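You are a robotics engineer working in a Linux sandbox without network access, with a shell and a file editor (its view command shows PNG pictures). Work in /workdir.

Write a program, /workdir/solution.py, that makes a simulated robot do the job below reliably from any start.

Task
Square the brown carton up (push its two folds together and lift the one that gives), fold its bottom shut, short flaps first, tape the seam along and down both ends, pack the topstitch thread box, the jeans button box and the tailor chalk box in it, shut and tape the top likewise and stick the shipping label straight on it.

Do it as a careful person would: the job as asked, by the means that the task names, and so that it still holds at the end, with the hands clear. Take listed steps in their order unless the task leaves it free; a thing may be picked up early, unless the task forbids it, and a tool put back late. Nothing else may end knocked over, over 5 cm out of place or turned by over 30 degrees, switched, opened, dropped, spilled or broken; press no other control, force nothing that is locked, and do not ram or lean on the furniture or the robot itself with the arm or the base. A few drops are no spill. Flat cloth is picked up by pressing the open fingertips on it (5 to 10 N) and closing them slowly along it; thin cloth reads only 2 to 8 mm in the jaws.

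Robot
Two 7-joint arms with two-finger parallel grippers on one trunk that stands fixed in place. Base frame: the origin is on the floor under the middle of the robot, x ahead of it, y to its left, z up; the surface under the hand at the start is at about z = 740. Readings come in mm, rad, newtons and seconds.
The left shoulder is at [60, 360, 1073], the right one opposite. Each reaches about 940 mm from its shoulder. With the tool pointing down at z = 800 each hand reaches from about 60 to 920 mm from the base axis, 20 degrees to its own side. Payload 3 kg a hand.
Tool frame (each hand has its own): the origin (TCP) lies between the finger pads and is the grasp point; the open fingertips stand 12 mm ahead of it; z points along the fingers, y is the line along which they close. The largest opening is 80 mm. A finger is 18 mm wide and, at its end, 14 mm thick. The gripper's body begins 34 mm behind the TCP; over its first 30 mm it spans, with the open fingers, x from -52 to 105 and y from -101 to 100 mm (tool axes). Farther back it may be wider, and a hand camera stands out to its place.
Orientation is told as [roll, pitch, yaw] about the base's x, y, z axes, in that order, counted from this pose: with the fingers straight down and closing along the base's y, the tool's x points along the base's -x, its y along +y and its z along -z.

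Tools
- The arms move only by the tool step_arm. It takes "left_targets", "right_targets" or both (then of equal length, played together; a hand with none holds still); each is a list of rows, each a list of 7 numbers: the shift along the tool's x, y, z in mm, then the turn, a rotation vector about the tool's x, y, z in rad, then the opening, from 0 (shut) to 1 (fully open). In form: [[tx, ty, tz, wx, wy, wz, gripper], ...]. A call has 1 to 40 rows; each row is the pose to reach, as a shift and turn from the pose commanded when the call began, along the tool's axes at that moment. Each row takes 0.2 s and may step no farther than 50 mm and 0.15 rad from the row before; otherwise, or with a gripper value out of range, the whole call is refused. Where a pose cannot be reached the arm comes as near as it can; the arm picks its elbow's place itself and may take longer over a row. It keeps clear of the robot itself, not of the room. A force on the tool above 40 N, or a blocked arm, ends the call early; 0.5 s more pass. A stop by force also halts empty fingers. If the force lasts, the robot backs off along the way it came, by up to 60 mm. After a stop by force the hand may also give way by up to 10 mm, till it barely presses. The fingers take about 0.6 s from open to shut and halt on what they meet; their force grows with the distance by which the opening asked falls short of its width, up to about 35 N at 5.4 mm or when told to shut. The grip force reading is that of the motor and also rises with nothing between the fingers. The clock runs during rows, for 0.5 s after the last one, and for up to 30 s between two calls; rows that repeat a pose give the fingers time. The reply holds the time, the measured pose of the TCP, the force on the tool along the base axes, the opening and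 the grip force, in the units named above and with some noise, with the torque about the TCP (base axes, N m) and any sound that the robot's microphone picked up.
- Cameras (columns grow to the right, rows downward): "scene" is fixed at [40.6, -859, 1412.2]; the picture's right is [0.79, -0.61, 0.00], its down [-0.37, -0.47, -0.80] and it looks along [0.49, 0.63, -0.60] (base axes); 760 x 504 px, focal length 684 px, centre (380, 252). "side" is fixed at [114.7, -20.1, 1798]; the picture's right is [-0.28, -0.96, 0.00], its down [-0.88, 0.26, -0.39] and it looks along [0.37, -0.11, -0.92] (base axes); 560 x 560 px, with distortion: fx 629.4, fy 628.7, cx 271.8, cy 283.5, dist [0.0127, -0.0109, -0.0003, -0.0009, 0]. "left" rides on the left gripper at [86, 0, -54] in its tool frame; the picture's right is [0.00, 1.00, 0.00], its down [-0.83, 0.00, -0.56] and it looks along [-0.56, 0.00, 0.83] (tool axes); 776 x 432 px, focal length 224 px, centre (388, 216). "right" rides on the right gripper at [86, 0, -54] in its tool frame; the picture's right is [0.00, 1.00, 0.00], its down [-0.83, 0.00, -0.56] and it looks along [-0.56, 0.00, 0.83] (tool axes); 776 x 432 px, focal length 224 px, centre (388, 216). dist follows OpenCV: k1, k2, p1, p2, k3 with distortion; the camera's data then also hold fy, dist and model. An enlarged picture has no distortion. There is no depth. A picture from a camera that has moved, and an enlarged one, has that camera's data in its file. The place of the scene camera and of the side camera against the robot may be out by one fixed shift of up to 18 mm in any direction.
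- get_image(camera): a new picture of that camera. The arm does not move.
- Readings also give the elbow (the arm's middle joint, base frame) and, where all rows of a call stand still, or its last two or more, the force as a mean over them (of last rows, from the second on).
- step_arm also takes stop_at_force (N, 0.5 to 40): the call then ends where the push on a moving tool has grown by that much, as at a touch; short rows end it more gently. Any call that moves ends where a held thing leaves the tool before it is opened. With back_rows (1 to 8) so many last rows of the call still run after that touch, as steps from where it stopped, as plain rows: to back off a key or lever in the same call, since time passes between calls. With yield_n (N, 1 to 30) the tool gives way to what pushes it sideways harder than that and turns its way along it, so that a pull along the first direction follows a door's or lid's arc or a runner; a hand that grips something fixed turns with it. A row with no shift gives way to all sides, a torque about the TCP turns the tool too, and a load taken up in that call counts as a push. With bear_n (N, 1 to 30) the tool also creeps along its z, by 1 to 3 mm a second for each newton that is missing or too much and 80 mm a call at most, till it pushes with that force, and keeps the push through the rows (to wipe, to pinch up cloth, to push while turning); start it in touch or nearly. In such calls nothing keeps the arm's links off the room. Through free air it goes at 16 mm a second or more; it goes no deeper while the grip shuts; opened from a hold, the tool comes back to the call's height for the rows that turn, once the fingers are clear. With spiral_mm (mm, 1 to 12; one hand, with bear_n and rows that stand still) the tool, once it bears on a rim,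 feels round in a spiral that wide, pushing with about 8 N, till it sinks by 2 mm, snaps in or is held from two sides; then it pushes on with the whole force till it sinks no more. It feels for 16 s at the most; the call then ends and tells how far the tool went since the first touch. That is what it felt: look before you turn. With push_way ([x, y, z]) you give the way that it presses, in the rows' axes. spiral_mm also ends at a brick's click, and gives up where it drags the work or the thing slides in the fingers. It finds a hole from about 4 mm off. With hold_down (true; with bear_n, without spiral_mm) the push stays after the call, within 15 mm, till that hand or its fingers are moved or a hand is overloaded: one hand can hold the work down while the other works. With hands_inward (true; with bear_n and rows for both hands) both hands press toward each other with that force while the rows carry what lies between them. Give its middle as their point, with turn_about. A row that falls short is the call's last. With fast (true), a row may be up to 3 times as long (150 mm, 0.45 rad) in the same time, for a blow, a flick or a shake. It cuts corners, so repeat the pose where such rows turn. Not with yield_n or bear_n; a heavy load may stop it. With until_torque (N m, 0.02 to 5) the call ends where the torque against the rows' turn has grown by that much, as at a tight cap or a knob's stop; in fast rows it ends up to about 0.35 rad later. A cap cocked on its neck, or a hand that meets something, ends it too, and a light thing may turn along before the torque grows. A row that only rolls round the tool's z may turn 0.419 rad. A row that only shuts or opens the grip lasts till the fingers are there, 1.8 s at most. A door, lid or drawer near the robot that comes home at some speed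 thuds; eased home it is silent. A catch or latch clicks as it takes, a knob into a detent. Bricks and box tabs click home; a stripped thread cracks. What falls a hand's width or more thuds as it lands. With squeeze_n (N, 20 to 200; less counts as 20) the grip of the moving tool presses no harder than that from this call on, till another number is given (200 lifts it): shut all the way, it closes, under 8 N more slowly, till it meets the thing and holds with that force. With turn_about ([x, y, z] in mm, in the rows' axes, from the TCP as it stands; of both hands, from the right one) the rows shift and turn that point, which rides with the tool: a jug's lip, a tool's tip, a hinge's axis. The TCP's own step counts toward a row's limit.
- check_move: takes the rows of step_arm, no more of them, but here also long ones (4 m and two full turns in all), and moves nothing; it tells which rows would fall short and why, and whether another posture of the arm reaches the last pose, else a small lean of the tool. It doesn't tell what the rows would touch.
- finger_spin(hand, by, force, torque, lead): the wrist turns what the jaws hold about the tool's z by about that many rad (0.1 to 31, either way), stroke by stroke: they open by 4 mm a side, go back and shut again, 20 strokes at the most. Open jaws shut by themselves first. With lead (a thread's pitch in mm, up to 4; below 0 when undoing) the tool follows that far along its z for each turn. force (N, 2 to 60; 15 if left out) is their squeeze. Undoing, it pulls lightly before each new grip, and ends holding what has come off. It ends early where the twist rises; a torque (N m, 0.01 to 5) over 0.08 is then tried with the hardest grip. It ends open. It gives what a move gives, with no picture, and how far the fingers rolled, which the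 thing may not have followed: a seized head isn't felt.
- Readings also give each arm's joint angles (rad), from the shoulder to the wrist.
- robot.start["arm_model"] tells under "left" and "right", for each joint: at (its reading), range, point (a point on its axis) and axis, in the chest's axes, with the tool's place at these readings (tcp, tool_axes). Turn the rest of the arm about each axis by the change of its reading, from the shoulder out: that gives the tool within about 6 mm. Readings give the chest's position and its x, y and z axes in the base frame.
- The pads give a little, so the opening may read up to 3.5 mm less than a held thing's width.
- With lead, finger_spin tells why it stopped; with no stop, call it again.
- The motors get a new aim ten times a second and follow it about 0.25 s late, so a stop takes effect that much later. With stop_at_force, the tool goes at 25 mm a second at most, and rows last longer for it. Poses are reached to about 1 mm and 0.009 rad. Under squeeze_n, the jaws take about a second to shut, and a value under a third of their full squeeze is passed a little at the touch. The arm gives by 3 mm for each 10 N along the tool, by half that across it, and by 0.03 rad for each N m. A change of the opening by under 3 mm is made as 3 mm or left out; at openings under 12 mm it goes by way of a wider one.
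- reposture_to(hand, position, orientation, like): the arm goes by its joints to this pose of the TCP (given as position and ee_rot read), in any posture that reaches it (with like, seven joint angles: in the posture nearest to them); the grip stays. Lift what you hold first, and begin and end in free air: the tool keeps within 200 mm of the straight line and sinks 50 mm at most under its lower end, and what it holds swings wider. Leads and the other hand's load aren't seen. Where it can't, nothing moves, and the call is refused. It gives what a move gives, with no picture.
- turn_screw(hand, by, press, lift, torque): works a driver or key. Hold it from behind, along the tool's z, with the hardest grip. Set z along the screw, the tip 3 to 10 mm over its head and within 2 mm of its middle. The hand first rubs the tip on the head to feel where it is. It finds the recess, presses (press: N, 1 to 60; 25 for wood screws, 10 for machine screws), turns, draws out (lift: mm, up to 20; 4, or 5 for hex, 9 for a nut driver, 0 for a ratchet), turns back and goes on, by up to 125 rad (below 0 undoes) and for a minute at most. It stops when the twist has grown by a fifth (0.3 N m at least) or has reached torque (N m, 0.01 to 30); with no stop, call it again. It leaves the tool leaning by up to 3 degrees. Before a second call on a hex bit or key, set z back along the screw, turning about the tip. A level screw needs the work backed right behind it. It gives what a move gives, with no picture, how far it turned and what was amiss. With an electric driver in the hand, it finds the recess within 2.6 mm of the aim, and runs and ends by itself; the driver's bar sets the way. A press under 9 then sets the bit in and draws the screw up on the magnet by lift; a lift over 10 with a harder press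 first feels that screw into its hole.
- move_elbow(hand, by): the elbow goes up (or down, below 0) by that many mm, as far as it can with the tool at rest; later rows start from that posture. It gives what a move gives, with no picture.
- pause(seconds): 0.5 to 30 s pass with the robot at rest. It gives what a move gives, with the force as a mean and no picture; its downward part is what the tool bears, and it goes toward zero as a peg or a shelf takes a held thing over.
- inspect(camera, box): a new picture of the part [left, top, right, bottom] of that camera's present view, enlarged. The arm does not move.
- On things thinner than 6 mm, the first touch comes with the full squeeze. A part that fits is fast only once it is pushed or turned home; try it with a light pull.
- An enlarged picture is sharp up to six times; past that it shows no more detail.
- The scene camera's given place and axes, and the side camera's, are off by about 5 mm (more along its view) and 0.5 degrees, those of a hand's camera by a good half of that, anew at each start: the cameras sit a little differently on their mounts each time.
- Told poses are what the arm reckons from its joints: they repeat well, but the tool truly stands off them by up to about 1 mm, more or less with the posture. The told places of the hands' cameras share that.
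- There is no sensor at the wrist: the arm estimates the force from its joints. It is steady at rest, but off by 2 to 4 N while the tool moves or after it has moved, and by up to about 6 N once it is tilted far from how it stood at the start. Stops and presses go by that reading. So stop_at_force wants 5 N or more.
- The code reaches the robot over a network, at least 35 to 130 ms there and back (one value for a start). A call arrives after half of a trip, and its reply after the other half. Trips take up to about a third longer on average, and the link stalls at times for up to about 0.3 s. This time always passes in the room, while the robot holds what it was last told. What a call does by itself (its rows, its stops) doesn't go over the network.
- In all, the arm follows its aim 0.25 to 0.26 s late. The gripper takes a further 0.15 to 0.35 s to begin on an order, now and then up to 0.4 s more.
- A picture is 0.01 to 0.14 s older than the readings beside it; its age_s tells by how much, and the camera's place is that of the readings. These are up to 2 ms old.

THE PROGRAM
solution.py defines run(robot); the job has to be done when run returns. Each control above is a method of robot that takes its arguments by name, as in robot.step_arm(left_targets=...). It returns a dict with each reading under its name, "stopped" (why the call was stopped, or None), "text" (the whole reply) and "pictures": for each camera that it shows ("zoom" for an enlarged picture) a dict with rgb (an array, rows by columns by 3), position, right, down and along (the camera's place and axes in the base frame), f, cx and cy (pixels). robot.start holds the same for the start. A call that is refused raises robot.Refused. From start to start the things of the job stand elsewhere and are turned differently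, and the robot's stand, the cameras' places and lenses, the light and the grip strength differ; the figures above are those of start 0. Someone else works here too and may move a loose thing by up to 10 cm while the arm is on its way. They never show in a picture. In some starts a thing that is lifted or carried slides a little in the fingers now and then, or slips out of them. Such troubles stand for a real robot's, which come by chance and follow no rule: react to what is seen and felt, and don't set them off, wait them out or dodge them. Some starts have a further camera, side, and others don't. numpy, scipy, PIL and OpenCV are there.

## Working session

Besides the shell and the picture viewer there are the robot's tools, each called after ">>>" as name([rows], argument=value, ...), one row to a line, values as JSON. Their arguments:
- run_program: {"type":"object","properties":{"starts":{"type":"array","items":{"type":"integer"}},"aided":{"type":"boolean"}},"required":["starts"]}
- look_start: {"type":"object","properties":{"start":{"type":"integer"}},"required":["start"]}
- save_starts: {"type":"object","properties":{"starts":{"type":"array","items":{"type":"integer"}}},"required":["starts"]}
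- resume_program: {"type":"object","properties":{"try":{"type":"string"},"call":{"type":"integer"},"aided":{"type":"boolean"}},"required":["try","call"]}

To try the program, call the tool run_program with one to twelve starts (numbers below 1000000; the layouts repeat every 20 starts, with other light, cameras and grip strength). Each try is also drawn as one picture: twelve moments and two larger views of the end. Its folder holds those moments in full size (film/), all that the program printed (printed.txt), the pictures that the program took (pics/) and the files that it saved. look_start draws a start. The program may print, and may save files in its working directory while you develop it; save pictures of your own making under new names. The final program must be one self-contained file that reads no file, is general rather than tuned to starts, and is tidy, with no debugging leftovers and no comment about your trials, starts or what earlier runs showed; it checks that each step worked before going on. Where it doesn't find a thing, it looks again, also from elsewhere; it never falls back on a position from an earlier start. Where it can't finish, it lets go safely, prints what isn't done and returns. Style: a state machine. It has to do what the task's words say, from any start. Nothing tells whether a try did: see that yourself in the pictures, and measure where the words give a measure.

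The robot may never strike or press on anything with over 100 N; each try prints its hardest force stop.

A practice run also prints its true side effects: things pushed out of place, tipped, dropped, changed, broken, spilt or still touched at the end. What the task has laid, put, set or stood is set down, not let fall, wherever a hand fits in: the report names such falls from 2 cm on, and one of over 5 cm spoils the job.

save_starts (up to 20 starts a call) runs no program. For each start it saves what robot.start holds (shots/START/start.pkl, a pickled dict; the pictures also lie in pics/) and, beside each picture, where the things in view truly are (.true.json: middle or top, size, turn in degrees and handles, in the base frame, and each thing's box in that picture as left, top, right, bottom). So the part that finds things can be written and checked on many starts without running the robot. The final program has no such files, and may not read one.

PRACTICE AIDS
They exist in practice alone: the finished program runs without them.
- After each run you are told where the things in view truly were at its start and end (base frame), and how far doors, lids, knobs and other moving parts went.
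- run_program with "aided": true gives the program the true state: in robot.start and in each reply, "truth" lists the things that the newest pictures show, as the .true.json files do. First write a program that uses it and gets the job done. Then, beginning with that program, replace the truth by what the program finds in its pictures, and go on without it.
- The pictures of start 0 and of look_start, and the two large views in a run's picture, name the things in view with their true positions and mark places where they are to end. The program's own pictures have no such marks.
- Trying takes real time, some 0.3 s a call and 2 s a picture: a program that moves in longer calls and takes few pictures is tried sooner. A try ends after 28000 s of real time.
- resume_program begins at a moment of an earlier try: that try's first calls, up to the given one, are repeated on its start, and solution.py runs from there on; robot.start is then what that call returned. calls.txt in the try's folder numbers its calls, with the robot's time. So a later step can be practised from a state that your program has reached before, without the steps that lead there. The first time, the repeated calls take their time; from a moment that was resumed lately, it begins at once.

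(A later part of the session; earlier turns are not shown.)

```bash
cd /workdir; cat src/e_job.py
```

```text
# ---------------------------------------------------------------- the job

Carton = namedtuple("Carton", "place skew short long")      # flap angles: at -x and +x, at -y and +y; inward counts up
FINDERS = {"gun": find_gun, "label": find_label, "flat": find_flat,
           **{name: lambda view, xs, ys, name=name: find_good(view, name, xs, ys) for name in GOODS}}
# Where the cameras look from: the hand, the point on the table from its near right corner, and the azimuth.
STATIONS = (("left", (250, 920), 0), ("right", (250, 330), 0), ("left", (260, 830), -110), ("right", (230, 600), 100),
            ("left", (330, 700), -30), ("right", (330, 450), 45))


def around(place, radius):
    return (place.x - radius, place.x + radius), (place.y - radius, place.y + radius)


def corners(xs, ys, hs=(0, 80)):
    return grid(xs, ys, np.add(hs, TABLE_Z))


class Job:
    """A state machine. Each state looks, does one step and names the next state; most come back to check their work."""

    def __init__(self, robot):
        self.arms = Arms(robot)
        self.cameras = Cameras(self.arms)
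        self.table = self.gun_home = self.gun_park = self.squaring_place = self.work_place = None
        self.things = {}                # the last known places of what lies on the table
        self.held = {}                  # for a hand: the thing in it, and where it can be put down
        self.stance, self.taped, self.packed = BOTTOM_UP, False, []
        self.carton_place, self.last_look = None, None

    def run(self):
        state, visits = "survey", {}
        while state != "done":
            key = (state, self.stance, len(self.packed))
            visits[key] = visits.get(key, 0) + 1
            if visits[key] > 7:
                print(f"Not done: the step '{state}' kept failing, and the steps after it are left out.")
                break
            try:
                state = getattr(self, state)()
            except Setback as reason:
                print(f"{state}: {reason}")
                self.let_go()
        self.let_go()

    def let_go(self):
        """Puts down what the hands hold and takes them clear."""
        for step in (self.back_off, self.put_down, lambda: self.arms.rise(*HANDS)):
            try:
                step()
            except Setback as reason:
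                print(f"letting go: {reason}")

    def back_off(self):
        self.arms.sync(*HANDS)
        for hand in HANDS:
            p, R, opening = self.arms.aim[hand]
            if p[2] < HIGH - 30 and hand not in self.held:
                self.arms.grip(hand, max(opening, min(80, self.arms.width(hand) + 14)))
                self.arms.go(hand, Pose(p - 50 * R[:, 2] + 15 * Z), speed=60)

    def put_down(self):
        for hand, (name, place) in list(self.held.items()):
            self.arms.rise(hand)
            if name == "gun":
                self.put_gun(place)
            elif name in GOODS:
                self.set_good(name, place, 0)

    # ------------------------------------------------------------ looking

    def blocks(self, *left_out):
        return [block for name, place in self.things.items() if name not in left_out for block in blocks_of(name, place)]

    def view_from(self, hand, point, azimuth):
        """Goes to a station. Gives its view and the part of the table that this covers."""
        target = self.table.moved(*point)
        self.arms.travel(hand, look_pose(target.world((0, 0, 0)), azimuth, 72, 460))
        xs, ys = around(target, 330)
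        xs = (self.table.x - 60, xs[1])
        ys = (max(ys[0], self.table.y - 30), min(ys[1], self.table.y + TABLE_WIDTH + 30))
        return self.cameras.view(hand, corners(xs, ys, [0])), xs, ys

    def stand_aside(self, hand):
        self.arms.travel(hand, look_pose(vec(480, 420 * SIDE[hand] - 130, TABLE_Z), 0, 72, 460))

    def search(self, name):
        """Looks for a thing all over the table."""
        for hand in HANDS:
            self.stand_aside(hand)
        for hand, point, azimuth in STATIONS:
            found = FINDERS[name](*self.view_from(hand, point, azimuth))
            self.stand_aside(hand)
            if found:
                self.things[name] = found.place
                return found.place
        raise Setback(f"the {name} is nowhere to be seen")

    def close_look(self, name, hand, hover):
        """Brings a hand over a thing, to the pose that `hover` gives for its place, till it is seen to be there."""
        for _ in range(4):
            place = self.things[name]
            self.arms.travel(hand, hover(place))
            xs, ys = around(place, 200)
            found = FINDERS[name](self.cameras.view(hand), xs, ys)
            self.things[name] = found.place.facing(place.yaw, 180 if name in GOODS else 360) if found else self.search(name)
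            if found and self.things[name].near(place, 15, 8):
                return self.things[name]
        raise Setback(f"the {name} does not stay where it was seen")

    def both_views(self, middle, radius, height):
        """Views of a thing on the table from its near left and its near right."""
        points = corners(*around(middle, radius), (0, height))
        for hand in HANDS:
            self.arms.travel(hand, look_pose(middle.world((0, 0, height / 2)), -60 * SIDE[hand], 55, 500 - height / 4))
        return [self.cameras.view(hand, points) for hand in HANDS]

    def remembered(self, look):
        """The result of a look, which is taken anew only if an arm has moved since."""
        if self.last_look is None or self.last_look[:2] != (look, self.arms.moves):
            result = look()
            self.last_look = (look, self.arms.moves, result)
        return self.last_look[2]

    def see_flat(self):
        middle = self.things["flat"].moved(75)
        views = self.both_views(middle, 260, 0)
        found = best_of(find_flat(view, *around(middle, 330)) for view in views)
        self.things["flat"] = fit(views, flat_model, found.place, (5, 5, 3)).place if found else self.search("flat")
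        return self.things["flat"]

    def see_tube(self):
        """The place of the lying carton and the angle at which its short walls stand."""
        views = self.both_views(self.things["flat"].moved(30), 200, 160)
        found = self.find_tube(views)
        self.things["flat"] = found[0]
        return found

    def see_carton(self):
        views = self.both_views(self.carton_place, 170, self.stance.top + FLAP)
        carton = self.find_carton(views)
        self.carton_place = carton.place
        return carton

    # ------------------------------------------------------------ states: getting ready

    def survey(self):
        self.stand_aside("left")
        for x, y in ((400, -330), (470, -420), (360, -250)):
            if self.table is None:
                self.arms.travel("right", look_pose(vec(x, y, TABLE_Z), 0, 76, 480))
                self.table = find_table(self.cameras.view("right"))
        if self.table is None:
            raise Setback("the edges of the table are not to be seen")
        sightings = []
        for count, (hand, point, azimuth) in enumerate(STATIONS):
            if count >= 4 and {name for _, name, _ in sightings} == set(FINDERS):
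                break
            if count >= 2:
                self.stand_aside(HANDS[hand == "left"])
            view, xs, ys = self.view_from(hand, point, azimuth)
            sightings += [(hand, name, found) for name, find in FINDERS.items() if (found := find(view, xs, ys))]
            if "leaflet" not in self.things and hand == "right":
                leaflet = find_leaflet(self.cameras.view(hand), (self.table.x + 280, self.table.x + 640),
                                       (self.table.y + 50, self.table.y + TABLE_WIDTH - 50))
                self.things.update({"leaflet": leaflet} if leaflet else {})
        best = {name: found.place for _, name, found in sorted(sightings, key=lambda s: s[2].score * s[2].matches[0].share)}
        if set(best) != set(FINDERS):
            raise Setback(f"not found: {', '.join(set(FINDERS) - set(best))}")
        sightings = [(hand, name, found) for hand, name, found in sightings if found.place.distance(best[name]) < 20]
        self.cameras.mounts, places = calibrate(sightings, self.cameras.mounts)
        self.things.update(places)
        return "park_gun"

    def park_gun(self):
        """The gun lies too near the carton for the right hand to work; it waits at the end of the table."""
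        places = [Place(self.table.x + x, max(self.table.y + y, -790), 5) for x, y in grid(span(180, 330, 15), (105, 125))]
        outline_of_gun = np.vstack([footprint(-155, 155, -65, 65), hand_points(GUN_GRIP)])
        self.gun_park, _ = roomiest(places, outline_of_gun, self.blocks("gun"),
                                    lambda place: 0.05 * place.distance(Place(500, -800, 0)))
        self.take_gun()
        self.put_gun(self.gun_park)
        return "place_flat"

    def take_gun(self):
        def hover(place):
            return placed(only("right", shifted(GUN_GRIP, 140 * Z)), place)[0]["right"]

        place = self.close_look("gun", "right", lambda place: hover(place)._replace(opening=80))
        self.gun_home = self.gun_home or place
        self.arms.move(placed(only("right", shifted(GUN_GRIP, 50 * Z)), place))
        if self.arms.move(placed(only("right", GUN_GRIP), place), stop_at_force=10):
            raise Setback("the fingers came down on something")
        if not 18 < self.arms.grip("right", 0, squeeze_n=200) < 26:
            raise Setback("the fingers missed the handle of the gun")
        self.held["right"] = ("gun", place)
        self.arms.by("right", 45 * Z, speed=100)

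    def put_gun(self, place):
        grip = GUN_GRIP._replace(opening=None)
        height = self.arms.aim["right"].p[2] - TABLE_Z - grip.p[2]
        self.arms.move(placed(only("right", shifted(grip, height * Z), shifted(grip, 15 * Z)), place), speed=150, spin=23)
        self.arms.move(placed(only("right", shifted(grip, -5 * Z)), place), speed=25, stop_at_force=6)
        self.arms.grip("right", GUN_GRIP.opening)
        del self.held["right"]
        self.things["gun"] = place
        self.arms.rise("right")

    # ------------------------------------------------------------ states: setting the carton up

    def fit_for_squaring(self, place):
        on_table = place.world(grid((-110, 260), [-50], [0]))[:, 0].min() > self.table.x + 25
        pinch = placed(only("left", tube_pinch(90, 35)), place)[0]["left"]
        return on_table and wrist_room(pinch) > 230 and 400 < place.x < 630 and place.y < -95 and abs(place.yaw + 90) < 21

    def place_flat(self):
        flat, room = self.remembered(self.see_flat), squaring_room()
        if self.fit_for_squaring(flat) and clearance(flat.world(room), self.blocks()) > 9:
            return "square_up"
        places = list(filter(self.fit_for_squaring,
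                             map(Place._make, grid(span(420, 610, 10), span(-300, -110, 10), span(-105, -75, 5)))))

        def cost(place):
            return 0.05 * place.distance(Place(485, -190, 0)) + 0.15 * abs(place.yaw + 90) + 0.01 * place.distance(flat)

        goal, gap = roomiest(places, room, self.blocks(), cost)
        if gap < 14:
            goal, _ = roomiest(places, room, self.blocks(*GOODS), cost)
            self.clear_goods(goal.world(room))
        if flat.near(goal, 6, 2):
            return "square_up"
        self.drag_flat(flat, goal.facing(flat.yaw, 360))
        return "place_flat"

    def drag_flat(self, start, goal):
        """Presses on the flat carton with both hands and slides it, by way of a place where it has room to turn."""
        start, goal = start.moved(75), goal.moved(75)
        points = np.vstack([FLAT_FOOTPRINT, swept([flat_press(180)])]) - 75 * X

        def merit(via):
            route = [a.toward(b, part) for a, b in ((start, via), (via, goal)) for part in (0.25, 0.5, 0.75, 1)]
            gap = min(clearance(place.world(points), self.blocks()) for place in route)
            return min(gap, 15) - 0.05 * (via.distance(start) + via.distance(goal)) - 0.01 * via.distance(middle)

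        middle = start.toward(goal, 0.5)
        vias = [Place(middle.x + x, middle.y + y, middle.yaw) for x, y in grid(span(-100, 100, 20), span(-100, 100, 20))]
        route = [start, max((via for via in vias if via.x > self.table.x + 60), key=merit), goal]
        for places in ([route] if abs(goal.yaw - start.yaw) < 55 else [route[:2], route[1:]]):
            press = flat_press(90 - (places[0].yaw + places[-1].yaw) / 2)

            def at(place, up):
                return placed([{hand: shifted(pose, up * Z) for hand, pose in press.items()}], place.moved(-75))

            self.arms.move(at(places[0], 150) + at(places[0], 10))
            self.arms.move(at(places[0], 0) * 6, speed=50, bear_n=8)
            depth = np.mean([self.arms.aim[hand].p[2] for hand in HANDS]) - TABLE_Z - 24
            ways = [way for a, b in zip(places, places[1:]) for part in (0.25, 0.5, 0.75, 1)
                    for way in at(a.toward(b, part), depth)]
            self.arms.move(ways, speed=50, spin=14, bear_n=8)
            self.arms.move(at(places[-1], 150))
            self.things["flat"] = places[-1].moved(-75)

    def square_up(self):
        place, angle = self.remembered(self.see_tube)
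        if angle > 85:
            return "stand_up"
        stop, pusher = fold_stop(angle), fold_pusher(angle)
        self.arms.move(placed([{"left": shifted(stop, vec(-14 - angle, 0, 150)), "right": shifted(pusher, vec(16, 0, 150))},
                               {"left": shifted(stop, vec(-5 - angle / 3, 0, 25)), "right": shifted(pusher, vec(9, 0, 25))}], place))
        if self.arms.move(placed([{"left": shifted(stop, -5 * X), "right": shifted(pusher, 9 * X)}], place), stop_at_force=10):
            raise Setback("the fingers came down on something")
        self.arms.move(placed(only("left", stop), place))
        if not self.arms.move(placed(only("right", shifted(pusher, -16 * X)), place), speed=10, stop_at_force=6):
            raise Setback("the folds were not felt")
        self.arms.move(placed(lift_fold(place.local(self.arms.aim["right"].p), angle), place), speed=20, spin=14)
        self.arms.by("left", place.axes @ vec(-25, 0, 30), speed=25)
        self.arms.by("left", place.axes @ vec(-130, 0, 230))
        self.arms.move(placed(bend_over(place.local(self.arms.aim["right"].p), 87), place), speed=28)
        self.arms.by("right", place.axes @ vec(40, 0, 40), speed=25)
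        return "square_up"

    def choose_work_place(self):
        """Where the standing carton has room for being turned, taped and, bottom up, turned over."""
        yaws = [ALONG] if self.stance == BOTTOM_UP else [ALONG, ALONG + 9, ALONG + 18]
        places = [place for place in map(Place._make, grid(span(430, 610, 10), span(-340, -210, 10), yaws))
                  if place.x > self.table.x + 125]
< truncated lines 289-344 >
...e(0, 1, 7)[1:]
                        for way in placed(only("left", shifted(pinch, lift)), carton.place.toward(goal, part))],
                       speed=75, spin=18)
        if lift.any():
            self.arms.by("left", -lift - 5 * Z, speed=25, stop_at_force=5)
        self.arms.grip("left", 44)
        self.carton_place = goal

    def seen_at(self, goal, distance, angle):
        """The carton if it stands at the goal; otherwise it is brought there."""
        carton = self.remembered(self.see_carton)
        if carton.place.near(goal, distance, angle):
            return carton
        self.bring(carton, goal)
        return None

    def short_flaps(self):
        """Both are bent far past flat, so that they spring back to flat and no farther."""
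        if min(self.remembered(self.see_carton).short) > 86:
            return "long_flaps"
        carton = self.seen_at(self.work_place._replace(yaw=ACROSS), 40, 14)
        if carton:
            start = min(carton.short)
            ways = [short_flap_way(self.stance, start, 100, 30), short_flap_way(self.stance, start, 0, 12)]
            self.arms.move(placed(ways, carton.place))
            ways = [short_flap_way(self.stance, angle) for angle in span(start, 167, 11)]
            self.arms.move(placed(ways, carton.place), speed=40)
            ways = [short_flap_way(self.stance, angle) for angle in span(167, 75, 13)]
            self.arms.move(placed(ways + [short_flap_way(self.stance, 75, 120, 40)], carton.place), speed=70)
        return "short_flaps"

    def long_flaps(self):
        if min(self.remembered(self.see_carton).long) > 35:
            return "tape"
        carton = self.seen_at(self.work_place, 15, 5)
        if carton:
            start = min(carton.long) - 3
            ways = [long_flap_way(self.stance, start, 110, 40), long_flap_way(self.stance, start, 0, 12 - 0.4 * min(0, start))]
            self.arms.move(placed(ways, carton.place))
            self.arms.move(placed([long_flap_way(self.stance, angle) for angle in span(start, 97, 11)], carton.place), speed=35)
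            ways = [long_flap_way(self.stance, angle) for angle in span(97, 20, 20)]
            self.arms.move(placed(ways + [long_flap_way(self.stance, 20, 80, 40)], carton.place), speed=75)
        return "long_flaps"

    def tape(self):
        carton = self.remembered(self.see_carton)
        if self.taped and min(carton.long) > 84:
            return "turn_over" if self.stance == BOTTOM_UP else "label"
        if min(carton.long) <= 35:
            return "long_flaps"
        self.taped = False
        self.take_gun()
        self.arms.by("right", 170 * Z, speed=125)
        self.run_tape(carton.place)
        self.put_gun(self.gun_park if self.stance == BOTTOM_UP else self.gun_home)
        return "tape"

    def run_tape(self, place):
        arms, stance, fix = self.arms, self.stance, np.zeros(3)

        def gun(*stops):
            return placed([{"right": shifted(gun_way(stance, *stop)["right"], fix)} for stop in stops], place)

        def left(*poses):
            return placed(only("left", *poses), place)

        def roller():
            p, R, _ = arms.pose("right")
            return place.local(p + R @ ROLLER)

        arms.move(gun((90, 60, -10, -170)), speed=125, spin=23)
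        arms.move(gun((90, 28 - stance.top, -10, -170)), speed=125)
        arms.pause()
        if not arms.move(gun((90, -stance.top, -10, -170)), speed=10, stop_at_force=5):
            raise Setback("the roller did not feel the table")
        self.note("table touch", roller(), arms.force("right"))
        arms.move(gun((90, 60, -10, -170)), speed=125)
        arms.move(left(flap_press(stance, 110), flap_press(stance, 50)))
        arms.move(left(flap_press(stance, 6)), speed=30)
        arms.move(left(flap_press(stance, -5)), speed=15)
        arms.move(gun((140, 60, -10, -150), (140, 40, -10), TAPE_START), speed=100)
        arms.pause()
        self.note("start", roller(), arms.force("right"), arms.force("left"))
        arms.heard = ""
        arms.move(gun(TAPE_FAR_END[0]), speed=10)
        self.note("wall", roller(), arms.force("right"), arms.force("left"))
        arms.move(gun(*TAPE_FAR_END[1:]), speed=20)
        self.note("top", roller(), arms.force("right"), arms.force("left"))
        arms.by("left", 40 * Z, speed=50)
        arms.move(left(shifted(flap_press(stance, 55), 170 * Y), edge_hold(stance, 70, 110)))
        arms.move(gun(*TAPE_TOP), speed=30, spin=11)
        self.note("near", roller(), arms.force("right"))
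        arms.move(left(edge_hold(stance, 60, 30), edge_hold(stance, 8)), speed=80)
        arms.move(left(edge_hold(stance, -11)), speed=15)
        arms.move(gun(*TAPE_NEAR_END), speed=20, spin=14)
        self.note("down", roller(), arms.force("right"), arms.force("left"))
        arms.move(gun(*TAPE_CUT), speed=20, spin=9)
        self.taped = "rip" in arms.heard and "snap" in arms.heard
        arms.move([{**left(edge_hold(stance, 30))[0], **gun((-165, 40, 30))[0]}], speed=75)
        arms.move([{**left(edge_hold(stance, 110, 120))[0], **gun((-60, 80, 10, -150))[0]}], speed=150)

    # ------------------------------------------------------------ states: turning over and packing

    def turn_over(self):
        place = self.remembered(self.see_carton).place
        first = placed([clamp_way(QUARTERS[0].start + 130 * Z, 0, 0, 140)], place)[0]
        for hand in HANDS:
            self.arms.travel(hand, first[hand], CLAMP_POSTURES[hand])
        for quarter in QUARTERS:
            def before(half):
                return placed([clamp_way(quarter.start, quarter.yaws[0], quarter.roll, half)], place)

            def after(half):
                return placed([clamp_way(quarter.end - Z, quarter.yaws[1], quarter.roll + 90, half)], place)

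            self.arms.move(before(97), speed=110)
            self.arms.move(before(CLAMP), speed=25)
            self.note("clamp", self.arms.force("left"), self.arms.force("right"))
            self.arms.move(placed(quarter_turn(quarter), place), speed=70, spin=20)
            self.note("rolled", self.arms.force("left"), self.arms.force("right"))
            self.arms.move(after(CLAMP) + after(97), speed=28)
        last = QUARTERS[-1]
        self.arms.move(placed([clamp_way(last.end + 190 * Z, last.yaws[1], 180, 180)], place))
        self.carton_place = place.moved(*last.end[:2], last.yaws[1]).moved(-50)
        self.stance, self.taped = UPRIGHT, False
        self.choose_work_place()
        return "flare"

    def flare(self):
        """The long flaps are bent outward to make room for the hand that packs."""
        carton = self.remembered(self.see_carton)
        if max(carton.long) < -28:
            return "pack"
        start = max(carton.long) + 12
        self.arms.move(placed([long_flap_way(UPRIGHT, start, up, inner=True) for up in (130, 50)], carton.place))
        self.arms.move(placed([long_flap_way(UPRIGHT, start, inner=True)], carton.place), speed=75)
        self.arms.move(placed([long_flap_way(UPRIGHT, a, inner=True) for a in span(start, -75, 11)], carton.place), speed=32)
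        ways = [long_flap_way(UPRIGHT, a, inner=True) for a in span(-75, -20, 14)]
        self.arms.move(placed(ways + [long_flap_way(UPRIGHT, -20, 80, inner=True)], carton.place), speed=70)
        return "flare"

    def pack(self):
        """The boxes go one on another in the middle, where the short flaps pass them."""
        waiting = [name for name in GOODS if name not in self.packed]
        if not waiting:
            return "short_flaps"
        carton = self.seen_at(self.work_place._replace(yaw=ACROSS), 40, 14)
        if not carton:
            return "pack"
        name = waiting[0]
        self.stand_aside("right")
        place, offset = self.grip_good(name)
        floor = 4 + sum(GOODS[other].size[2] for other in self.packed)
        self.set_good(name, carton.place.moved(turn=-90).moved(-offset * 0), floor, offset)
        self.packed.append(name)
        del self.things[name]
        return "pack"

    def best_grip(self, name, place):
        """The yaw and offset of the grip on a box that has the most room, and that room."""
        blocks = self.blocks(name) + ([Block(self.carton_place, 240, 260, 180)] if self.carton_place else [])
        way = heading("left", place.world((0, 0, 0)))
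        options = []
        for turn, offset in product((0, 180), (0, -8, 8, -16, 16)):
            there = place.moved(turn=turn).facing(way - 43, 360)
            if abs(there.yaw - way + 43) < 145:
                gap = clearance(there.world(hand_points(good_grip(name, offset))), blocks)
                options.append((min(gap, 12) - 0.2 * abs(offset) - 0.01 * abs(there.yaw + 110), there, offset, gap))
        return max(options)[1:]

    def grip_good(self, name):
        def hover(place):
            there = self.best_grip(name, place)[0]
            return placed(only("left", shifted(good_grip(name), 150 * Z)._replace(opening=80)), there)[0]["left"]

        place, offset, gap = self.best_grip(name, self.close_look(name, "left", hover))
        if gap < 4:
            self.slide_good(name, np.empty((0, 3)))
            raise Setback(f"the {name} had to be slid free first")
        grip = good_grip(name, offset)
        self.arms.move(placed(only("left", shifted(grip, 100 * Z), shifted(grip, 25 * Z)), place))
        if self.arms.move(placed(only("left", grip), place), stop_at_force=8):
            raise Setback("the fingers came down on something")
        if abs(self.arms.grip("left", 0, squeeze_n=20) - GOODS[name].size[1] + 1) > 4:
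            raise Setback(f"the fingers missed the {name}")
        self.held["left"] = (name, place)
        self.arms.by("left", 200 * Z, speed=125)
        return place, offset

    def set_good(self, name, place, floor, offset=0):
        grip = shifted(good_grip(name, offset), floor * Z)._replace(opening=None)
        over = placed(only("left", shifted(grip, (205 - floor) * Z)), place)[0]["left"]
        start = self.held["left"][1]
        halfway = Pose((self.arms.aim["left"].p + over.p) / 2, down((start.yaw + place.yaw) / 2) @ rot(Y, 15))
        self.arms.go("left", halfway, over, speed=150, spin=28)
        self.arms.move(placed(only("left", shifted(grip, 15 * Z)), place), speed=75)
        self.arms.move(placed(only("left", shifted(grip, -6 * Z)), place), speed=15, stop_at_force=5)
        self.note("set", name, place.local(self.arms.pose("left").p) - grip.p, self.arms.width("left"))
        self.arms.grip("left", GOODS[name].size[1] + 16)
        del self.held["left"]
        self.arms.by("left", 210 * Z, speed=125)

    def clear_goods(self, room):
        for name in GOODS:
            if name in self.things and clearance(room, blocks_of(name, self.things[name])) < 12:
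                self.slide_good(name, room)

    def slide_good(self, name, room):
        """Presses on the top of a box and slides it out of the room, to where it can be gripped."""
        length, width, height = GOODS[name].size
        place, blocks = self.things[name], self.blocks(name)
        body = footprint(-length / 2, length / 2, -width / 2, width / 2)
        presses = [Pose(vec(0, 0, height + 12), down(turn), 24) for turn in (0, 90, 180, 270)]
        way = heading("left", place.world((0, 0, 0)))
        options = []
        for x, y in grid(span(-120, 120, 20), span(-120, 120, 20)):
            goal = Place(place.x + x, place.y + y, place.yaw)
            if self.table.x + 70 < goal.x < 640 and goal.y < self.table.y + TABLE_WIDTH - 70:
                route = [place.toward(goal, part) for part in (0.3, 0.6, 1)]
                gaps = (min(clearance(there.world(body), blocks) for there in route) + 5, self.best_grip(name, goal)[2],
                        clearance(room, blocks_of(name, goal)) - 8 if len(room) else 100)
                options.append((min(*gaps, 12) - 0.02 * np.hypot(x, y), goal))
        goal = max(options)[1]
        press = max((pose for turn, pose in zip((0, 90, 180, 270), presses) if abs(wrap(place.yaw + turn - way + 43)) < 145),
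                    key=lambda pose: min(clearance(there.world(hand_points(pose)), blocks) for there in (place, goal)))
        self.arms.travel("left", placed(only("left", shifted(press, 150 * Z)), place)[0]["left"])
        self.arms.move(placed(only("left", shifted(press, 5 * Z)), place))
        self.arms.move(placed(only("left", press), place) * 6, speed=25, bear_n=7)
        self.arms.by("left", vec(goal.x - place.x, goal.y - place.y, 0), speed=40, bear_n=7)
        self.arms.by("left", 100 * Z)
        self.things[name] = goal

    # ------------------------------------------------------------ states: the label

    def label(self):
        carton = self.remembered(self.see_carton)
        self.stand_aside("right")
        place = self.close_look("label", "left", lambda place: look_pose(place.world((0, 0, FEEDER_HEIGHT)), place.yaw, 72, 220))
        R = label_hold(42)
        under = Pose(vec(12 - LABEL_SIZE[0] / 2, 0, FEEDER_HEIGHT) - 12 * R[:, 2], R, 26)
        self.arms.travel("left", placed(only("left", shifted(under, vec(-50, 0, 120))), place)[0]["left"], LABEL_POSTURE)
        self.arms.move(placed(only("left", shifted(under, -40 * X)), place), speed=100)
        self.arms.move(placed(only("left", under), place), speed=40)
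        ways = only("left", shifted(under, 8 * Z), shifted(under, vec(2, 0, 11))._replace(opening=14),
                    shifted(under, vec(5, 0, 16))._replace(opening=0))
        self.arms.move(placed(ways, place), speed=15, squeeze_n=200)
        self.arms.grip("left", 0)
        self.arms.by("left", place.axes @ vec(6, 0, 44), speed=20)
        self.arms.by("left", 110 * Z, speed=50)
        R = label_hold(46)
        ways = only("left", *(Pose(LABEL_MIDDLE + (x + 6, 0, h), R) for x, h in ((-7, 140), (-7, 93), (-25, 72), (-40, 48), (-45, 30))))
        self.arms.move(placed(ways[:1], carton.place), speed=100, spin=17)
        self.arms.move(placed(ways[1:], carton.place), speed=25)
        self.arms.grip("left", 16)
        self.arms.move(placed(only("left", *(Pose(LABEL_MIDDLE + (x + 6, 0, h)) for x, h in ((-60, 34), (-80, 45)))), carton.place), speed=18)
        self.arms.by("left", 80 * Z)
        return "press_label"

    def press_label(self):
        carton = self.remembered(self.see_carton)
        self.stand_aside("right")
        spots = [Pose(LABEL_MIDDLE + (x, 0, 12), down(0), 36) for x in (0, 40, -40)]
        self.arms.move(placed(only("left", shifted(spots[0], 80 * Z)), carton.place))
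        for spot in spots:
            self.arms.move(placed(only("left", shifted(spot, 8 * Z)), carton.place), speed=100)
            self.arms.move(placed(only("left", shifted(spot, -8 * Z)), carton.place), speed=15, stop_at_force=8)
            self.arms.by("left", 12 * Z)
        self.remembered(self.see_carton)
        return "done"

    def note(self, *words):
        pass


def run(robot):
    Job(robot).run()
```

```bash
cd /workdir; cat src/z_dev.py; ls dev runs | head -150
```

```text
# ================================================================ dev wrapper
import pickle, time, traceback
np.set_printoptions(precision=1, suppress=True, linewidth=170)
TR = {}; LOG = []; NCALL = [0]
def r1(v): return np.round(np.array(v, float), 1).tolist()
_call = Arms.call
def call(self, control, **a):
    NCALL[0] += 1
    r = _call(self, control, **a)
    if "truth" in r:
        self.truth = {t["name"].replace("brown carton ", ""): t for t in r["truth"]}
        TR.update(self.truth)
    ex = [l[:110] for l in r["text"].split("\n") if l and not l.startswith(("left_", "right_", "chest", "clock", "stops so", "left joints", "right joints")) and "as much as was asked" not in l]
    if ex and control in ("step_arm", "reposture_to"): print("   [%d]" % NCALL[0], ex)
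    if control == "step_arm" and ex and ("reach" in r["text"] or r["stopped"]) and "as much" not in r["text"]:
        print("      ", *[(r1(r[h + "_position"]), r1(r[h + "_ft_force"]), np.round(r[h + "_joint angles"], 2).tolist()) for h in HANDS])
    return r
Arms.call = call
_view = Cameras.view
def view(self, hand, points=None):
    v = _view(self, hand, points)
    LOG.append(dict(n=NCALL[0], hand=hand, state=JOB[0].state, cam={k: x for k, x in v.picture.items() if k != "rgb"}, png=cv2.imencode(".png", v.picture["rgb"])[1],
                    opening=self.arms.width(hand), mount=self.mounts[hand], truth=dict(TR), seen=list(getattr(self.arms, "truth", {})), stance=tuple(JOB[0].stance),
                    guess=JOB[0].carton_place and tuple(JOB[0].carton_place), things={k: tuple(p) for k, p in JOB[0].things.items()}, table=JOB[0].table and tuple(JOB[0].table)))
    return v
Cameras.view = view
JOB = []
class Stop(Exception): pass
def true_things(T):
    P = lambda n, dy=0: Place(*T[n]["centre"][:2], T[n]["yaw"] + dy) if n in T else None
    return dict(gun=P("red tape gun"), label=P("shipping label", 90), flat=P("brown carton"), **{n: P(n) for n in GOODS})
def true_carton(T, stance, guess):
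    e = "bottom" if stance[0] > 100 else "top"
    F = {n: T[f"{n} {e} flap"] for n in ("front", "back", "left", "right")}; P = {n: np.array(f["pivot"], float) for n, f in F.items()}
    c = (P["front"] + P["back"]) / 2; d = P["right"] - P["left"]; place = Place(c[0], c[1], np.degrees(np.arctan2(d[1], d[0]))).facing(guess[2])
    L = {n: place.local(p) for n, p in P.items()}
    s = sorted(("left", "right"), key=lambda n: L[n][0]); l = sorted(("front", "back"), key=lambda n: L[n][1])
    return Carton(place, (L[l[1]][0] - L[l[0]][0]) / 154, [F[n]["now"] for n in s], [F[n]["now"] for n in l]), L[l[0]][2]
def diff(a, b, per=360): return r1([a.x - b.x, a.y - b.y, wrap(a.yaw - b.yaw, per)]) if a and b else None
class Dev(Job):
    state = ""
    def note(self, *w): print("   [%d]" % NCALL[0], *[r1(x) if isinstance(x, (np.ndarray, float)) else x for x in w])
    def find_tube(self, views):
        t = (true_things(TR)["flat"], max(2, TR["right wall"]["now"])) if TR else None
        if not hasattr(Job, "find_tube") or TRUTH: print("   tube", r1(t[0]), t[1]); return t
        f = Job.find_tube(self, views); print("   tube", r1(f[0]), r1(f[1]), *(["err", diff(f[0], t[0]), r1(f[1] - t[1])] if t else [])); return f
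    def find_carton(self, views):
        try: t, h = true_carton(TR, self.stance, self.carton_place)
        except KeyError: t = None
        if not hasattr(Job, "find_carton") or TRUTH: print("   carton", r1(t.place), "skew %.2f" % t.skew, t.short, t.long, "h", r1(h)); return t
        f = Job.find_carton(self, views); print("   carton", r1(f.place), "skew %.2f" % f.skew, r1(f.short), r1(f.long), *(["err", diff(f.place, t.place), t.short, t.long] if t else [])); return f
    def close_look(self, name, *a):
        p = Job.close_look(self, name, *a); print("   close", name, r1(p), "err", diff(p, true_things(TR)[name], 180 if name in GOODS else 360)); return p
    def see_flat(self):
        p = Job.see_flat(self); print("   flat", r1(p), "err", diff(p, true_things(TR)["flat"])); return p
    def choose_work_place(self):
        Job.choose_work_place(self); print("   work place", r1(self.work_place))
    def drag_flat(self, a, b):
        print("   drag to", r1(b)); Job.drag_flat(self, a, b)
def wrap_state(name):
    def f(self):
        self.state = name; print("[%d] t=%.0f %s" % (NCALL[0], self.arms.reply["clock"], name))
        SNAP[NCALL[0]] = (name, {k: v for k, v in self.__dict__.items() if k not in ("arms", "cameras", "last_look")}, self.cameras.mounts, dict(self.arms.aim))
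        SNAP[NCALL[0]] = plain(SNAP[NCALL[0]])
        if name in STOP: raise Stop()
        try: nxt = getattr(Job, name)(self)
        except Setback:
            FAILS.append(name)
            Image.fromarray(self.arms.call("get_image", camera="scene")["pictures"]["scene"]["rgb"]).save("fail%d.png" % len(FAILS))
            if len(FAILS) > MAXFAIL: traceback.print_exc(limit=-3); raise Stop()
            raise
        if name == "survey":
            print("   table", r1(self.table), "leaflet", self.things.get("leaflet") and r1(self.things["leaflet"]), "mounts", [r1(m) for m in self.cameras.mounts.values()])
            print("   err", [diff(self.things[n], p, 180 if n in GOODS else 360) for n, p in true_things(TR).items()])
        return nxt
    setattr(Dev, name, f)
def plain(x):
    if isinstance(x, Place): return "Place(%r,%r,%r)" % tuple(map(float, x))
    if isinstance(x, Stance): return "Stance(%r,%r)" % tuple(x)
    if isinstance(x, Pose): return "Pose(%s,%s,%s)" % tuple(map(plain, x))
    if isinstance(x, np.ndarray): return "np.array(%r)" % x.tolist()
    if isinstance(x, dict): return "{%s}" % ",".join("%r:%s" % (k, plain(v)) for k, v in x.items())
    if isinstance(x, (list, tuple)): return ("[%s]" if isinstance(x, list) else "(%s,)") % ",".join(map(plain, x))
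    return repr(x.item() if isinstance(x, np.generic) else x)
from PIL import Image
SNAP = {}; FAILS = []
for _n in STATES: wrap_state(_n)
def run(robot):
    job = Dev(robot); JOB.append(job)
    if RESUME:
        NCALL[0], (name, d, job.cameras.mounts, aim) = RESUME
        job.__dict__.update(d); job.survey = lambda: name
        for h in HANDS: job.arms.aim[h] = job.arms.aim[h]._replace(opening=aim[h].opening)
    try: job.run()
    except Stop: print("stopped")
    except Exception: traceback.print_exc(limit=-4, file=__import__("sys").stdout)
    print("END t=%.0f calls=%d fails=%s" % (job.arms.reply["clock"], NCALL[0], FAILS))
    pickle.dump(LOG, open("views.pkl", "wb")); pickle.dump(SNAP, open("snap.pkl", "wb"))
dev:
build
col.py
e1.py
e10.py
e11.py
e12.py
e13.py
e14.py
e15.py
e16.py
e17.py
e18.py
e19.py
e2.py
e20.py
e21.py
e22.py
e23.py
e24.py
e25.py
e26.py
e27.py
e28.py
e29.py
e3.py
e30.py
e31.py
e32.py
e4.py
e5.py
e6.py
e7.py
e8.py
e9.py
flap.py
gunf.py
ik1.py
ik2.py
ik3.py
ik4.py
ik5.py
ik6.py
ik7.py
lay.py
lay2.py
lib0.py
mk
mont
ortho.py
show.py
t1.py
t2.py
t3.py
t4.py
t5.py
t6.py
t7.py
t8.py
t9.py
tv.py

runs:
002_start0
003_start7
004_start7
005_start7
006_start7
007_start7
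008_start7
009_start7
010_start7
011_start7
012_start7
013_start7
014_start7
015_start7
016_start7
017_start7
018_start7
019_start7
020_start7
021_start7
022_start7
023_start7
024_start7
025_start7
026_start7
027_start7
028_start7
029_start7
030_start7
031_start7
032_start7
033_start7
034_start7
035_start7
036_start7
037_start7
038_start7
039_start7
040_start7
041_start7
042_start7
043_start7
044_start7
045_start7
046_start7
047_start7
048_start7
049_start7
050_start7
051_start20
051_start21
051_start22
051_start23
051_start24
051_start25
051_start26
051_start27
051_start28
051_start29
052_start30
052_start31
052_start32
052_start33
052_start34
052_start35
052_start36
052_start37
052_start38
052_start39
053_start11
053_start14
053_start7
```

```bash
cd /workdir; sed -n 283,350p src/e_job.py; cat dev/tv.py; cat dev/mont; cat dev/t8.py
```

```text
    def choose_work_place(self):
        """Where the standing carton has room for being turned, taped and, bottom up, turned over."""
        yaws = [ALONG] if self.stance == BOTTOM_UP else [ALONG, ALONG + 9, ALONG + 18]
        places = [place for place in map(Place._make, grid(span(430, 610, 10), span(-340, -210, 10), yaws))
                  if place.x > self.table.x + 125]
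        blocks = self.blocks() + [RIGHT_SHOULDER]
        if self.stance == UPRIGHT:
            gun_and_hand = self.gun_home.world(np.vstack([footprint(-155, 155, -65, 65), hand_points(GUN_GRIP)]))
            places = [place for place in places
                      if clearance(gun_and_hand, [Block(place, LENGTH + 5, WIDTH + 5, UPRIGHT.top)]) > 12] or places
        room = taping_room(self.stance)
        self.work_place, _ = roomiest(places, room, blocks,
                                      lambda place: 0.08 * place.distance(Place(490, -272, 0)) + 0.3 * (place.yaw - ALONG))

    def stand_up(self):
        """Takes the open carton by a bottom flap and stands it on its top flaps."""
        self.choose_work_place()
        place, angle = self.remembered(self.see_tube)
        if angle <= 85:
            return "square_up"
        pinches = [placed(only("left", tube_pinch(angle, slant)), place)[0]["left"] for slant in (15, 25, 35)]
        pinch = next((pose for pose in pinches if wrist_room(pose) > 240), pinches[-1])
        self.stand_aside("right")
        self.arms.go("left", shifted(pinch, 140 * Z - 50 * pinch.R[:, 2]), shifted(pinch, -45 * pinch.R[:, 2]))
        self.arms.go("left", pinch, speed=50)
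        if not 1 < self.arms.grip("left", 0, squeeze_n=200) < 7:
            raise Setback("the fingers missed the flap")
        goal = self.work_place._replace(yaw=ACROSS)
        middle = vec(WIDTH / 2 * cos(angle), 0, 1 + WIDTH / 2 * sin(angle))
        arm, R = place.local(pinch.p) - middle, place.axes.T @ pinch.R
        poses = []
        for part, pitch, h in ((0, 0, 103), (0.1, 15, 135), (0.3, 30, 165), (0.6, 60, 178), (0.8, 90, 170), (1, 90, 170),
                               (1, 90, 136)):
            there = place.moved(middle[0]).toward(goal, part)
            poses.append(Pose(there.world(h * Z + rot(X, -pitch) @ arm), there.axes @ rot(X, -pitch) @ R))
        self.arms.go("left", *poses, speed=80, spin=23)
        self.arms.by("left", -22 * Z, speed=25, stop_at_force=5)
        self.arms.grip("left", 40)
        self.carton_place = goal
        del self.things["flat"]
        return "short_flaps"

    # ------------------------------------------------------------ states: shutting and taping an end

    def bring(self, carton, goal):
        """Takes the standing carton by a flap and brings it to the goal."""
        if carton.short[0] < 25:
            out, distance, hinge, angle, yaw = -X, LENGTH / 2, SHORT_HINGE, carton.short[0], -90
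        else:
            out, distance, hinge, angle, yaw = Y, WIDTH / 2, LONG_HINGE, carton.long[1], 0
        pinch = Pose(out * distance + Z * (self.stance.middle + hinge + 61), down(yaw), 0)
        wide = shifted(pinch, (14 * min(0, sin(angle))) * Z - 36 * sin(angle) * out)._replace(opening=40 + abs(angle))
        self.stand_aside("right")
        self.arms.move(placed(only("left", shifted(wide, 100 * Z), shifted(wide, 30 * Z)), carton.place))
        self.arms.move(placed(only("left", wide), carton.place), speed=80)
        self.arms.move(placed(only("left", Pose((wide.p + 2 * pinch.p) / 3, None, 24), pinch), carton.place), speed=25)
        if not 1 < self.arms.grip("left", 0, squeeze_n=200) < 7:
            raise Setback("the fingers missed the flap")
        lift = 14 * Z * (self.stance == BOTTOM_UP)
        self.arms.by("left", lift, speed=40)
        self.arms.move([way for part in np.linspace(0, 1, 7)[1:]
                        for way in placed(only("left", shifted(pinch, lift)), carton.place.toward(goal, part))],
                       speed=75, spin=18)
        if lift.any():
            self.arms.by("left", -lift - 5 * Z, speed=25, stop_at_force=5)
        self.arms.grip("left", 44)
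        self.carton_place = goal
import pickle,sys,time
for f in ('a_geom','b_vision'): exec(open(f'/workdir/src/{f}.py').read())
np.set_printoptions(precision=1,suppress=True,linewidth=170)
M0=np.zeros(6)
def err(f,t,dy=0,per=360):
    if f is None: return 'NONE'.ljust(22)
    return '%5.1f %5.1f %5.1f s%.2f'%(f.place.x-t['centre'][0],f.place.y-t['centre'][1],wrap(f.place.yaw-t['yaw']-dy,per),f.score)
def draw(view,model,vals,im=None,col=(0,255,0)):
    im=view.picture['rgb'].copy() if im is None else im
    for u,v in Wire(view,model,np.array(vals,float),3).pixels(np.array(vals,float)): cv2.circle(im,(int(u*16),int(v*16)),10,col,-1,cv2.LINE_AA,4)
    return im
def mont(ims,c,name='a'):
    ims=list(ims)
    while len(ims)%c: ims.append(ims[0]*0)
    cv2.imwrite(f'/workdir/v/{name}.png',np.vstack([np.hstack(ims[i:i+c]) for i in range(0,len(ims),c)])[:,:,::-1])
def data():
    for s in range(20,40):
        if s!=37: yield s,pickle.load(open(f'/workdir/data/s{s}.pkl','rb'))
#!/usr/bin/env python3
import sys,cv2,numpy as np,glob,os
# mont [-c cols] [-w width] [-r rundir] patterns...
a=sys.argv[1:]; cols=2; W=760; d=sorted(glob.glob('/workdir/runs/*'))[-1]; out='/workdir/v/a.png'
while a and a[0] in('-c','-w','-r','-o'):
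    if a[0]=='-c': cols=int(a[1])
    if a[0]=='-w': W=int(a[1])
    if a[0]=='-o': out='/workdir/v/'+a[1]+'.png'
    if a[0]=='-r': d=sorted(glob.glob('/workdir/runs/'+a[1]+'*'))[-1]
    a=a[2:]
fs=[f for p in a for f in sorted(glob.glob(os.path.join(d,p if p.endswith('.png') else p+'.png')))]
ims=[]
for f in fs:
    im=cv2.imread(f); im=cv2.resize(im,(W,int(im.shape[0]*W/im.shape[1])),interpolation=cv2.INTER_AREA)
    cv2.putText(im,os.path.basename(f)[:-4],(4,16),0,0.55,(0,255,0),2); ims.append(im)
H=max(i.shape[0] for i in ims); ims=[np.vstack([i,np.zeros((H-i.shape[0],W,3),'uint8')]) for i in ims]
while len(ims)%cols: ims.append(ims[0]*0)
cv2.imwrite(out,np.vstack([np.hstack(ims[i:i+cols]) for i in range(0,len(ims),cols)])); print(d,len(fs))
import pickle,sys
G={}; exec(open('/workdir/dev/col.py').read(),G)
for f in ('a_geom','b_vision','c_arms','d_paths'): exec(open(f'/workdir/src/{f}.py').read())
K=G['K']; caps=G['caps']; clear=G['clear']; own=G['own']; sweep=G['sweep']
def follow(ways,q0,gun=False):
    q=dict(q0); res=dict(ok=True,m=(9,0),arm=(999,),own=(999,))
    for i,w in enumerate(ways):
        for h,p in w.items():
            ok,m,Q=sweep(K[h],[(p.p,p.R)],q[h]); q[h]=Q[-1]; res['ok']&=ok
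            if i: res['m']=min(res['m'],(float(m[0]),h[0]+str(m[1])))
        c={h:caps(K[h],q[h],gun and h=='right') for h in q}
        if i and len(c)==2: res['arm']=min(res['arm'],clear(c['left'],c['right']))
        for h in c: res['own']=min(res['own'],own(c[h]))
    return '%s m%s arm%s own%s'%('ok' if res['ok'] else 'NO',res['m'],res['arm'],res['own'][:2])
def up(h,pose): return K[h].ik(pose.p,pose.R,np.array(upright_posture(h,pose)),100)[0]
for W in [Place(490,-272,18),Place(460,-272,18),Place(570,-270,18),Place(490,-330,18),Place(490,-220,18),Place(490,-272,30),Place(450,-272,30),Place(450,-300,40),Place(430,-300,40),Place(430,-250,40),Place(490,-272,40)]:
    print(tuple(W))
    for st in (BOTTOM_UP,UPRIGHT):
        g=placed([{'right':Pose(vec(30,-330,230),down(-10))}],W)[0]['right']
        w=[{'left':flap_press(st,-4),**gun_way(st,140,60,-10,-150)},gun_way(st,*TAPE_START)]+[gun_way(st,*t) for t in TAPE_FAR_END[::3]+TAPE_FAR_END[-1:]]
        w+=[{'left':edge_hold(st,80,140)}]+[gun_way(st,*t) for t in TAPE_TOP]+[{'left':edge_hold(st,-11)}]+[gun_way(st,*t) for t in TAPE_NEAR_END+TAPE_CUT]+[gun_way(st,-165,40,30)]
        w=placed(w,W); print('  tape',follow(w,{'left':up('left',w[0]['left']),'right':up('right',g)},True))
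    w=placed([long_flap_way(UPRIGHT,-42,120,40),long_flap_way(UPRIGHT,-42,0,30),long_flap_way(UPRIGHT,97),long_flap_way(BOTTOM_UP,0,80,40),long_flap_way(BOTTOM_UP,97)],W); print('  long',follow(w,{h:up(h,w[0][h]) for h in HANDS}))
    w=placed([clamp_way(QUARTERS[0].start+Z*90,0,0,130)]+quarter_turn(QUARTERS[0])+quarter_turn(QUARTERS[1]),W); print('  turn',follow(w,{h:np.array(CLAMP_POSTURES[h]) for h in HANDS}))
```

```bash
cd /workdir; cat runs/053_start7/printed.txt; tail -12 runs/053_start7/calls.txt | cut -c1-300; ls runs/053_start7 runs/053_start7/film
```

```text
[0] t=0 survey
   table [246.0, -829.0, 0.0] leaflet [714.0, -255.0, 0.0] mounts [[-0.5, -0.8, 3.0, 0.3, 0.1, 0.1], [-0.1, 0.7, -1.2, 0.1, -0.2, -0.1]]
   err [[3.0, -4.5, -0.2], [-0.9, -0.6, -0.2], [5.1, 0.6, 0.1], [-0.2, -0.5, -0.3], [0.7, -0.2, -0.1], [-0.2, 0.7, -0.5]]
[16] t=29 park_gun
   close gun [471.7, -575.7, 9.9] err [2.7, -4.7, -0.1]
[28] t=53 place_flat
   flat [484.6, -201.6, 269.7] err [-0.4, -1.6, -0.3]
   drag to [490.0, -220.0, 270.0]
   [35] ['stopped in row 3 (right hand): the force on the tool passed its limit at 76 N (the readings are from after the']
       ([483.3, -180.5, 764.4], [-0.4, 0.4, 1.1], [0.81, 0.82, 0.09, 1.72, 0.1, 0.47, -0.79]) ([481.8, -371.1, 766.1], [0.3, 0.3, 0.7], [-0.17, 0.37, 0.16, 2.58, 0.55, 0.24, -2.12])
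place_flat: the arm was stopped
[43] t=76 place_flat
   flat [486.6, -201.5, 269.9] err [-0.4, -1.5, -0.1]
   drag to [490.0, -220.0, 270.0]
   [51] ['stopped in row 3 (right hand): the force on the tool passed its limit at 78 N (the readings are from after the']
       ([485.5, -180.4, 764.4], [0.4, 1.5, -0.2], [0.81, 0.83, 0.09, 1.71, 0.1, 0.48, -0.79]) ([486.0, -369.9, 766.3], [0.3, -0.1, 1.4], [-0.19, 0.38, 0.17, 2.57, 0.5, 0.23, -2.08])
Traceback (most recent call last):
  File "solution.py", line 1531, in drag_flat
    print("   drag to", r1(b)); Job.drag_flat(self, a, b)
                                ~~~~~~~~~~~~~^^^^^^^^^^^^
  File "solution.py", line 1106, in drag_flat
    self.arms.move(at(places[0], 0) * 6, speed=50, bear_n=8)
    ~~~~~~~~~~~~~~^^^^^^^^^^^^^^^^^^^^^^^^^^^^^^^^^^^^^^^^^^
  File "solution.py", line 555, in move
    raise Setback("the arm was stopped" if reply["stopped"] else "a pose was out of reach")
<run_path>.Setback: the arm was stopped
stopped
END t=88 calls=52 fails=['place_flat', 'place_flat']
41 71.9 s pause
42 73.7 s step_arm
43 75.8 s step_arm
44 77.0 s step_arm
45 78.7 s reposture_to
46 79.9 s step_arm
47 81.4 s reposture_to
48 81.6 s inspect
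49 81.7 s inspect
50 86.5 s step_arm
51 87.5 s step_arm
52 87.7 s get_image
runs/053_start7:
calls.txt
fail1.png
fail2.png
film
film.png
pics
printed.txt
snap.pkl
solution.py
views.pkl

runs/053_start7/film:
00_0s.png
01_13s.png
02_20s.png
03_35s.png
04_41s.png
05_53s.png
06_58s.png
07_65s.png
08_71s.png
09_81s.png
10_87s.png
11_88s.png
```

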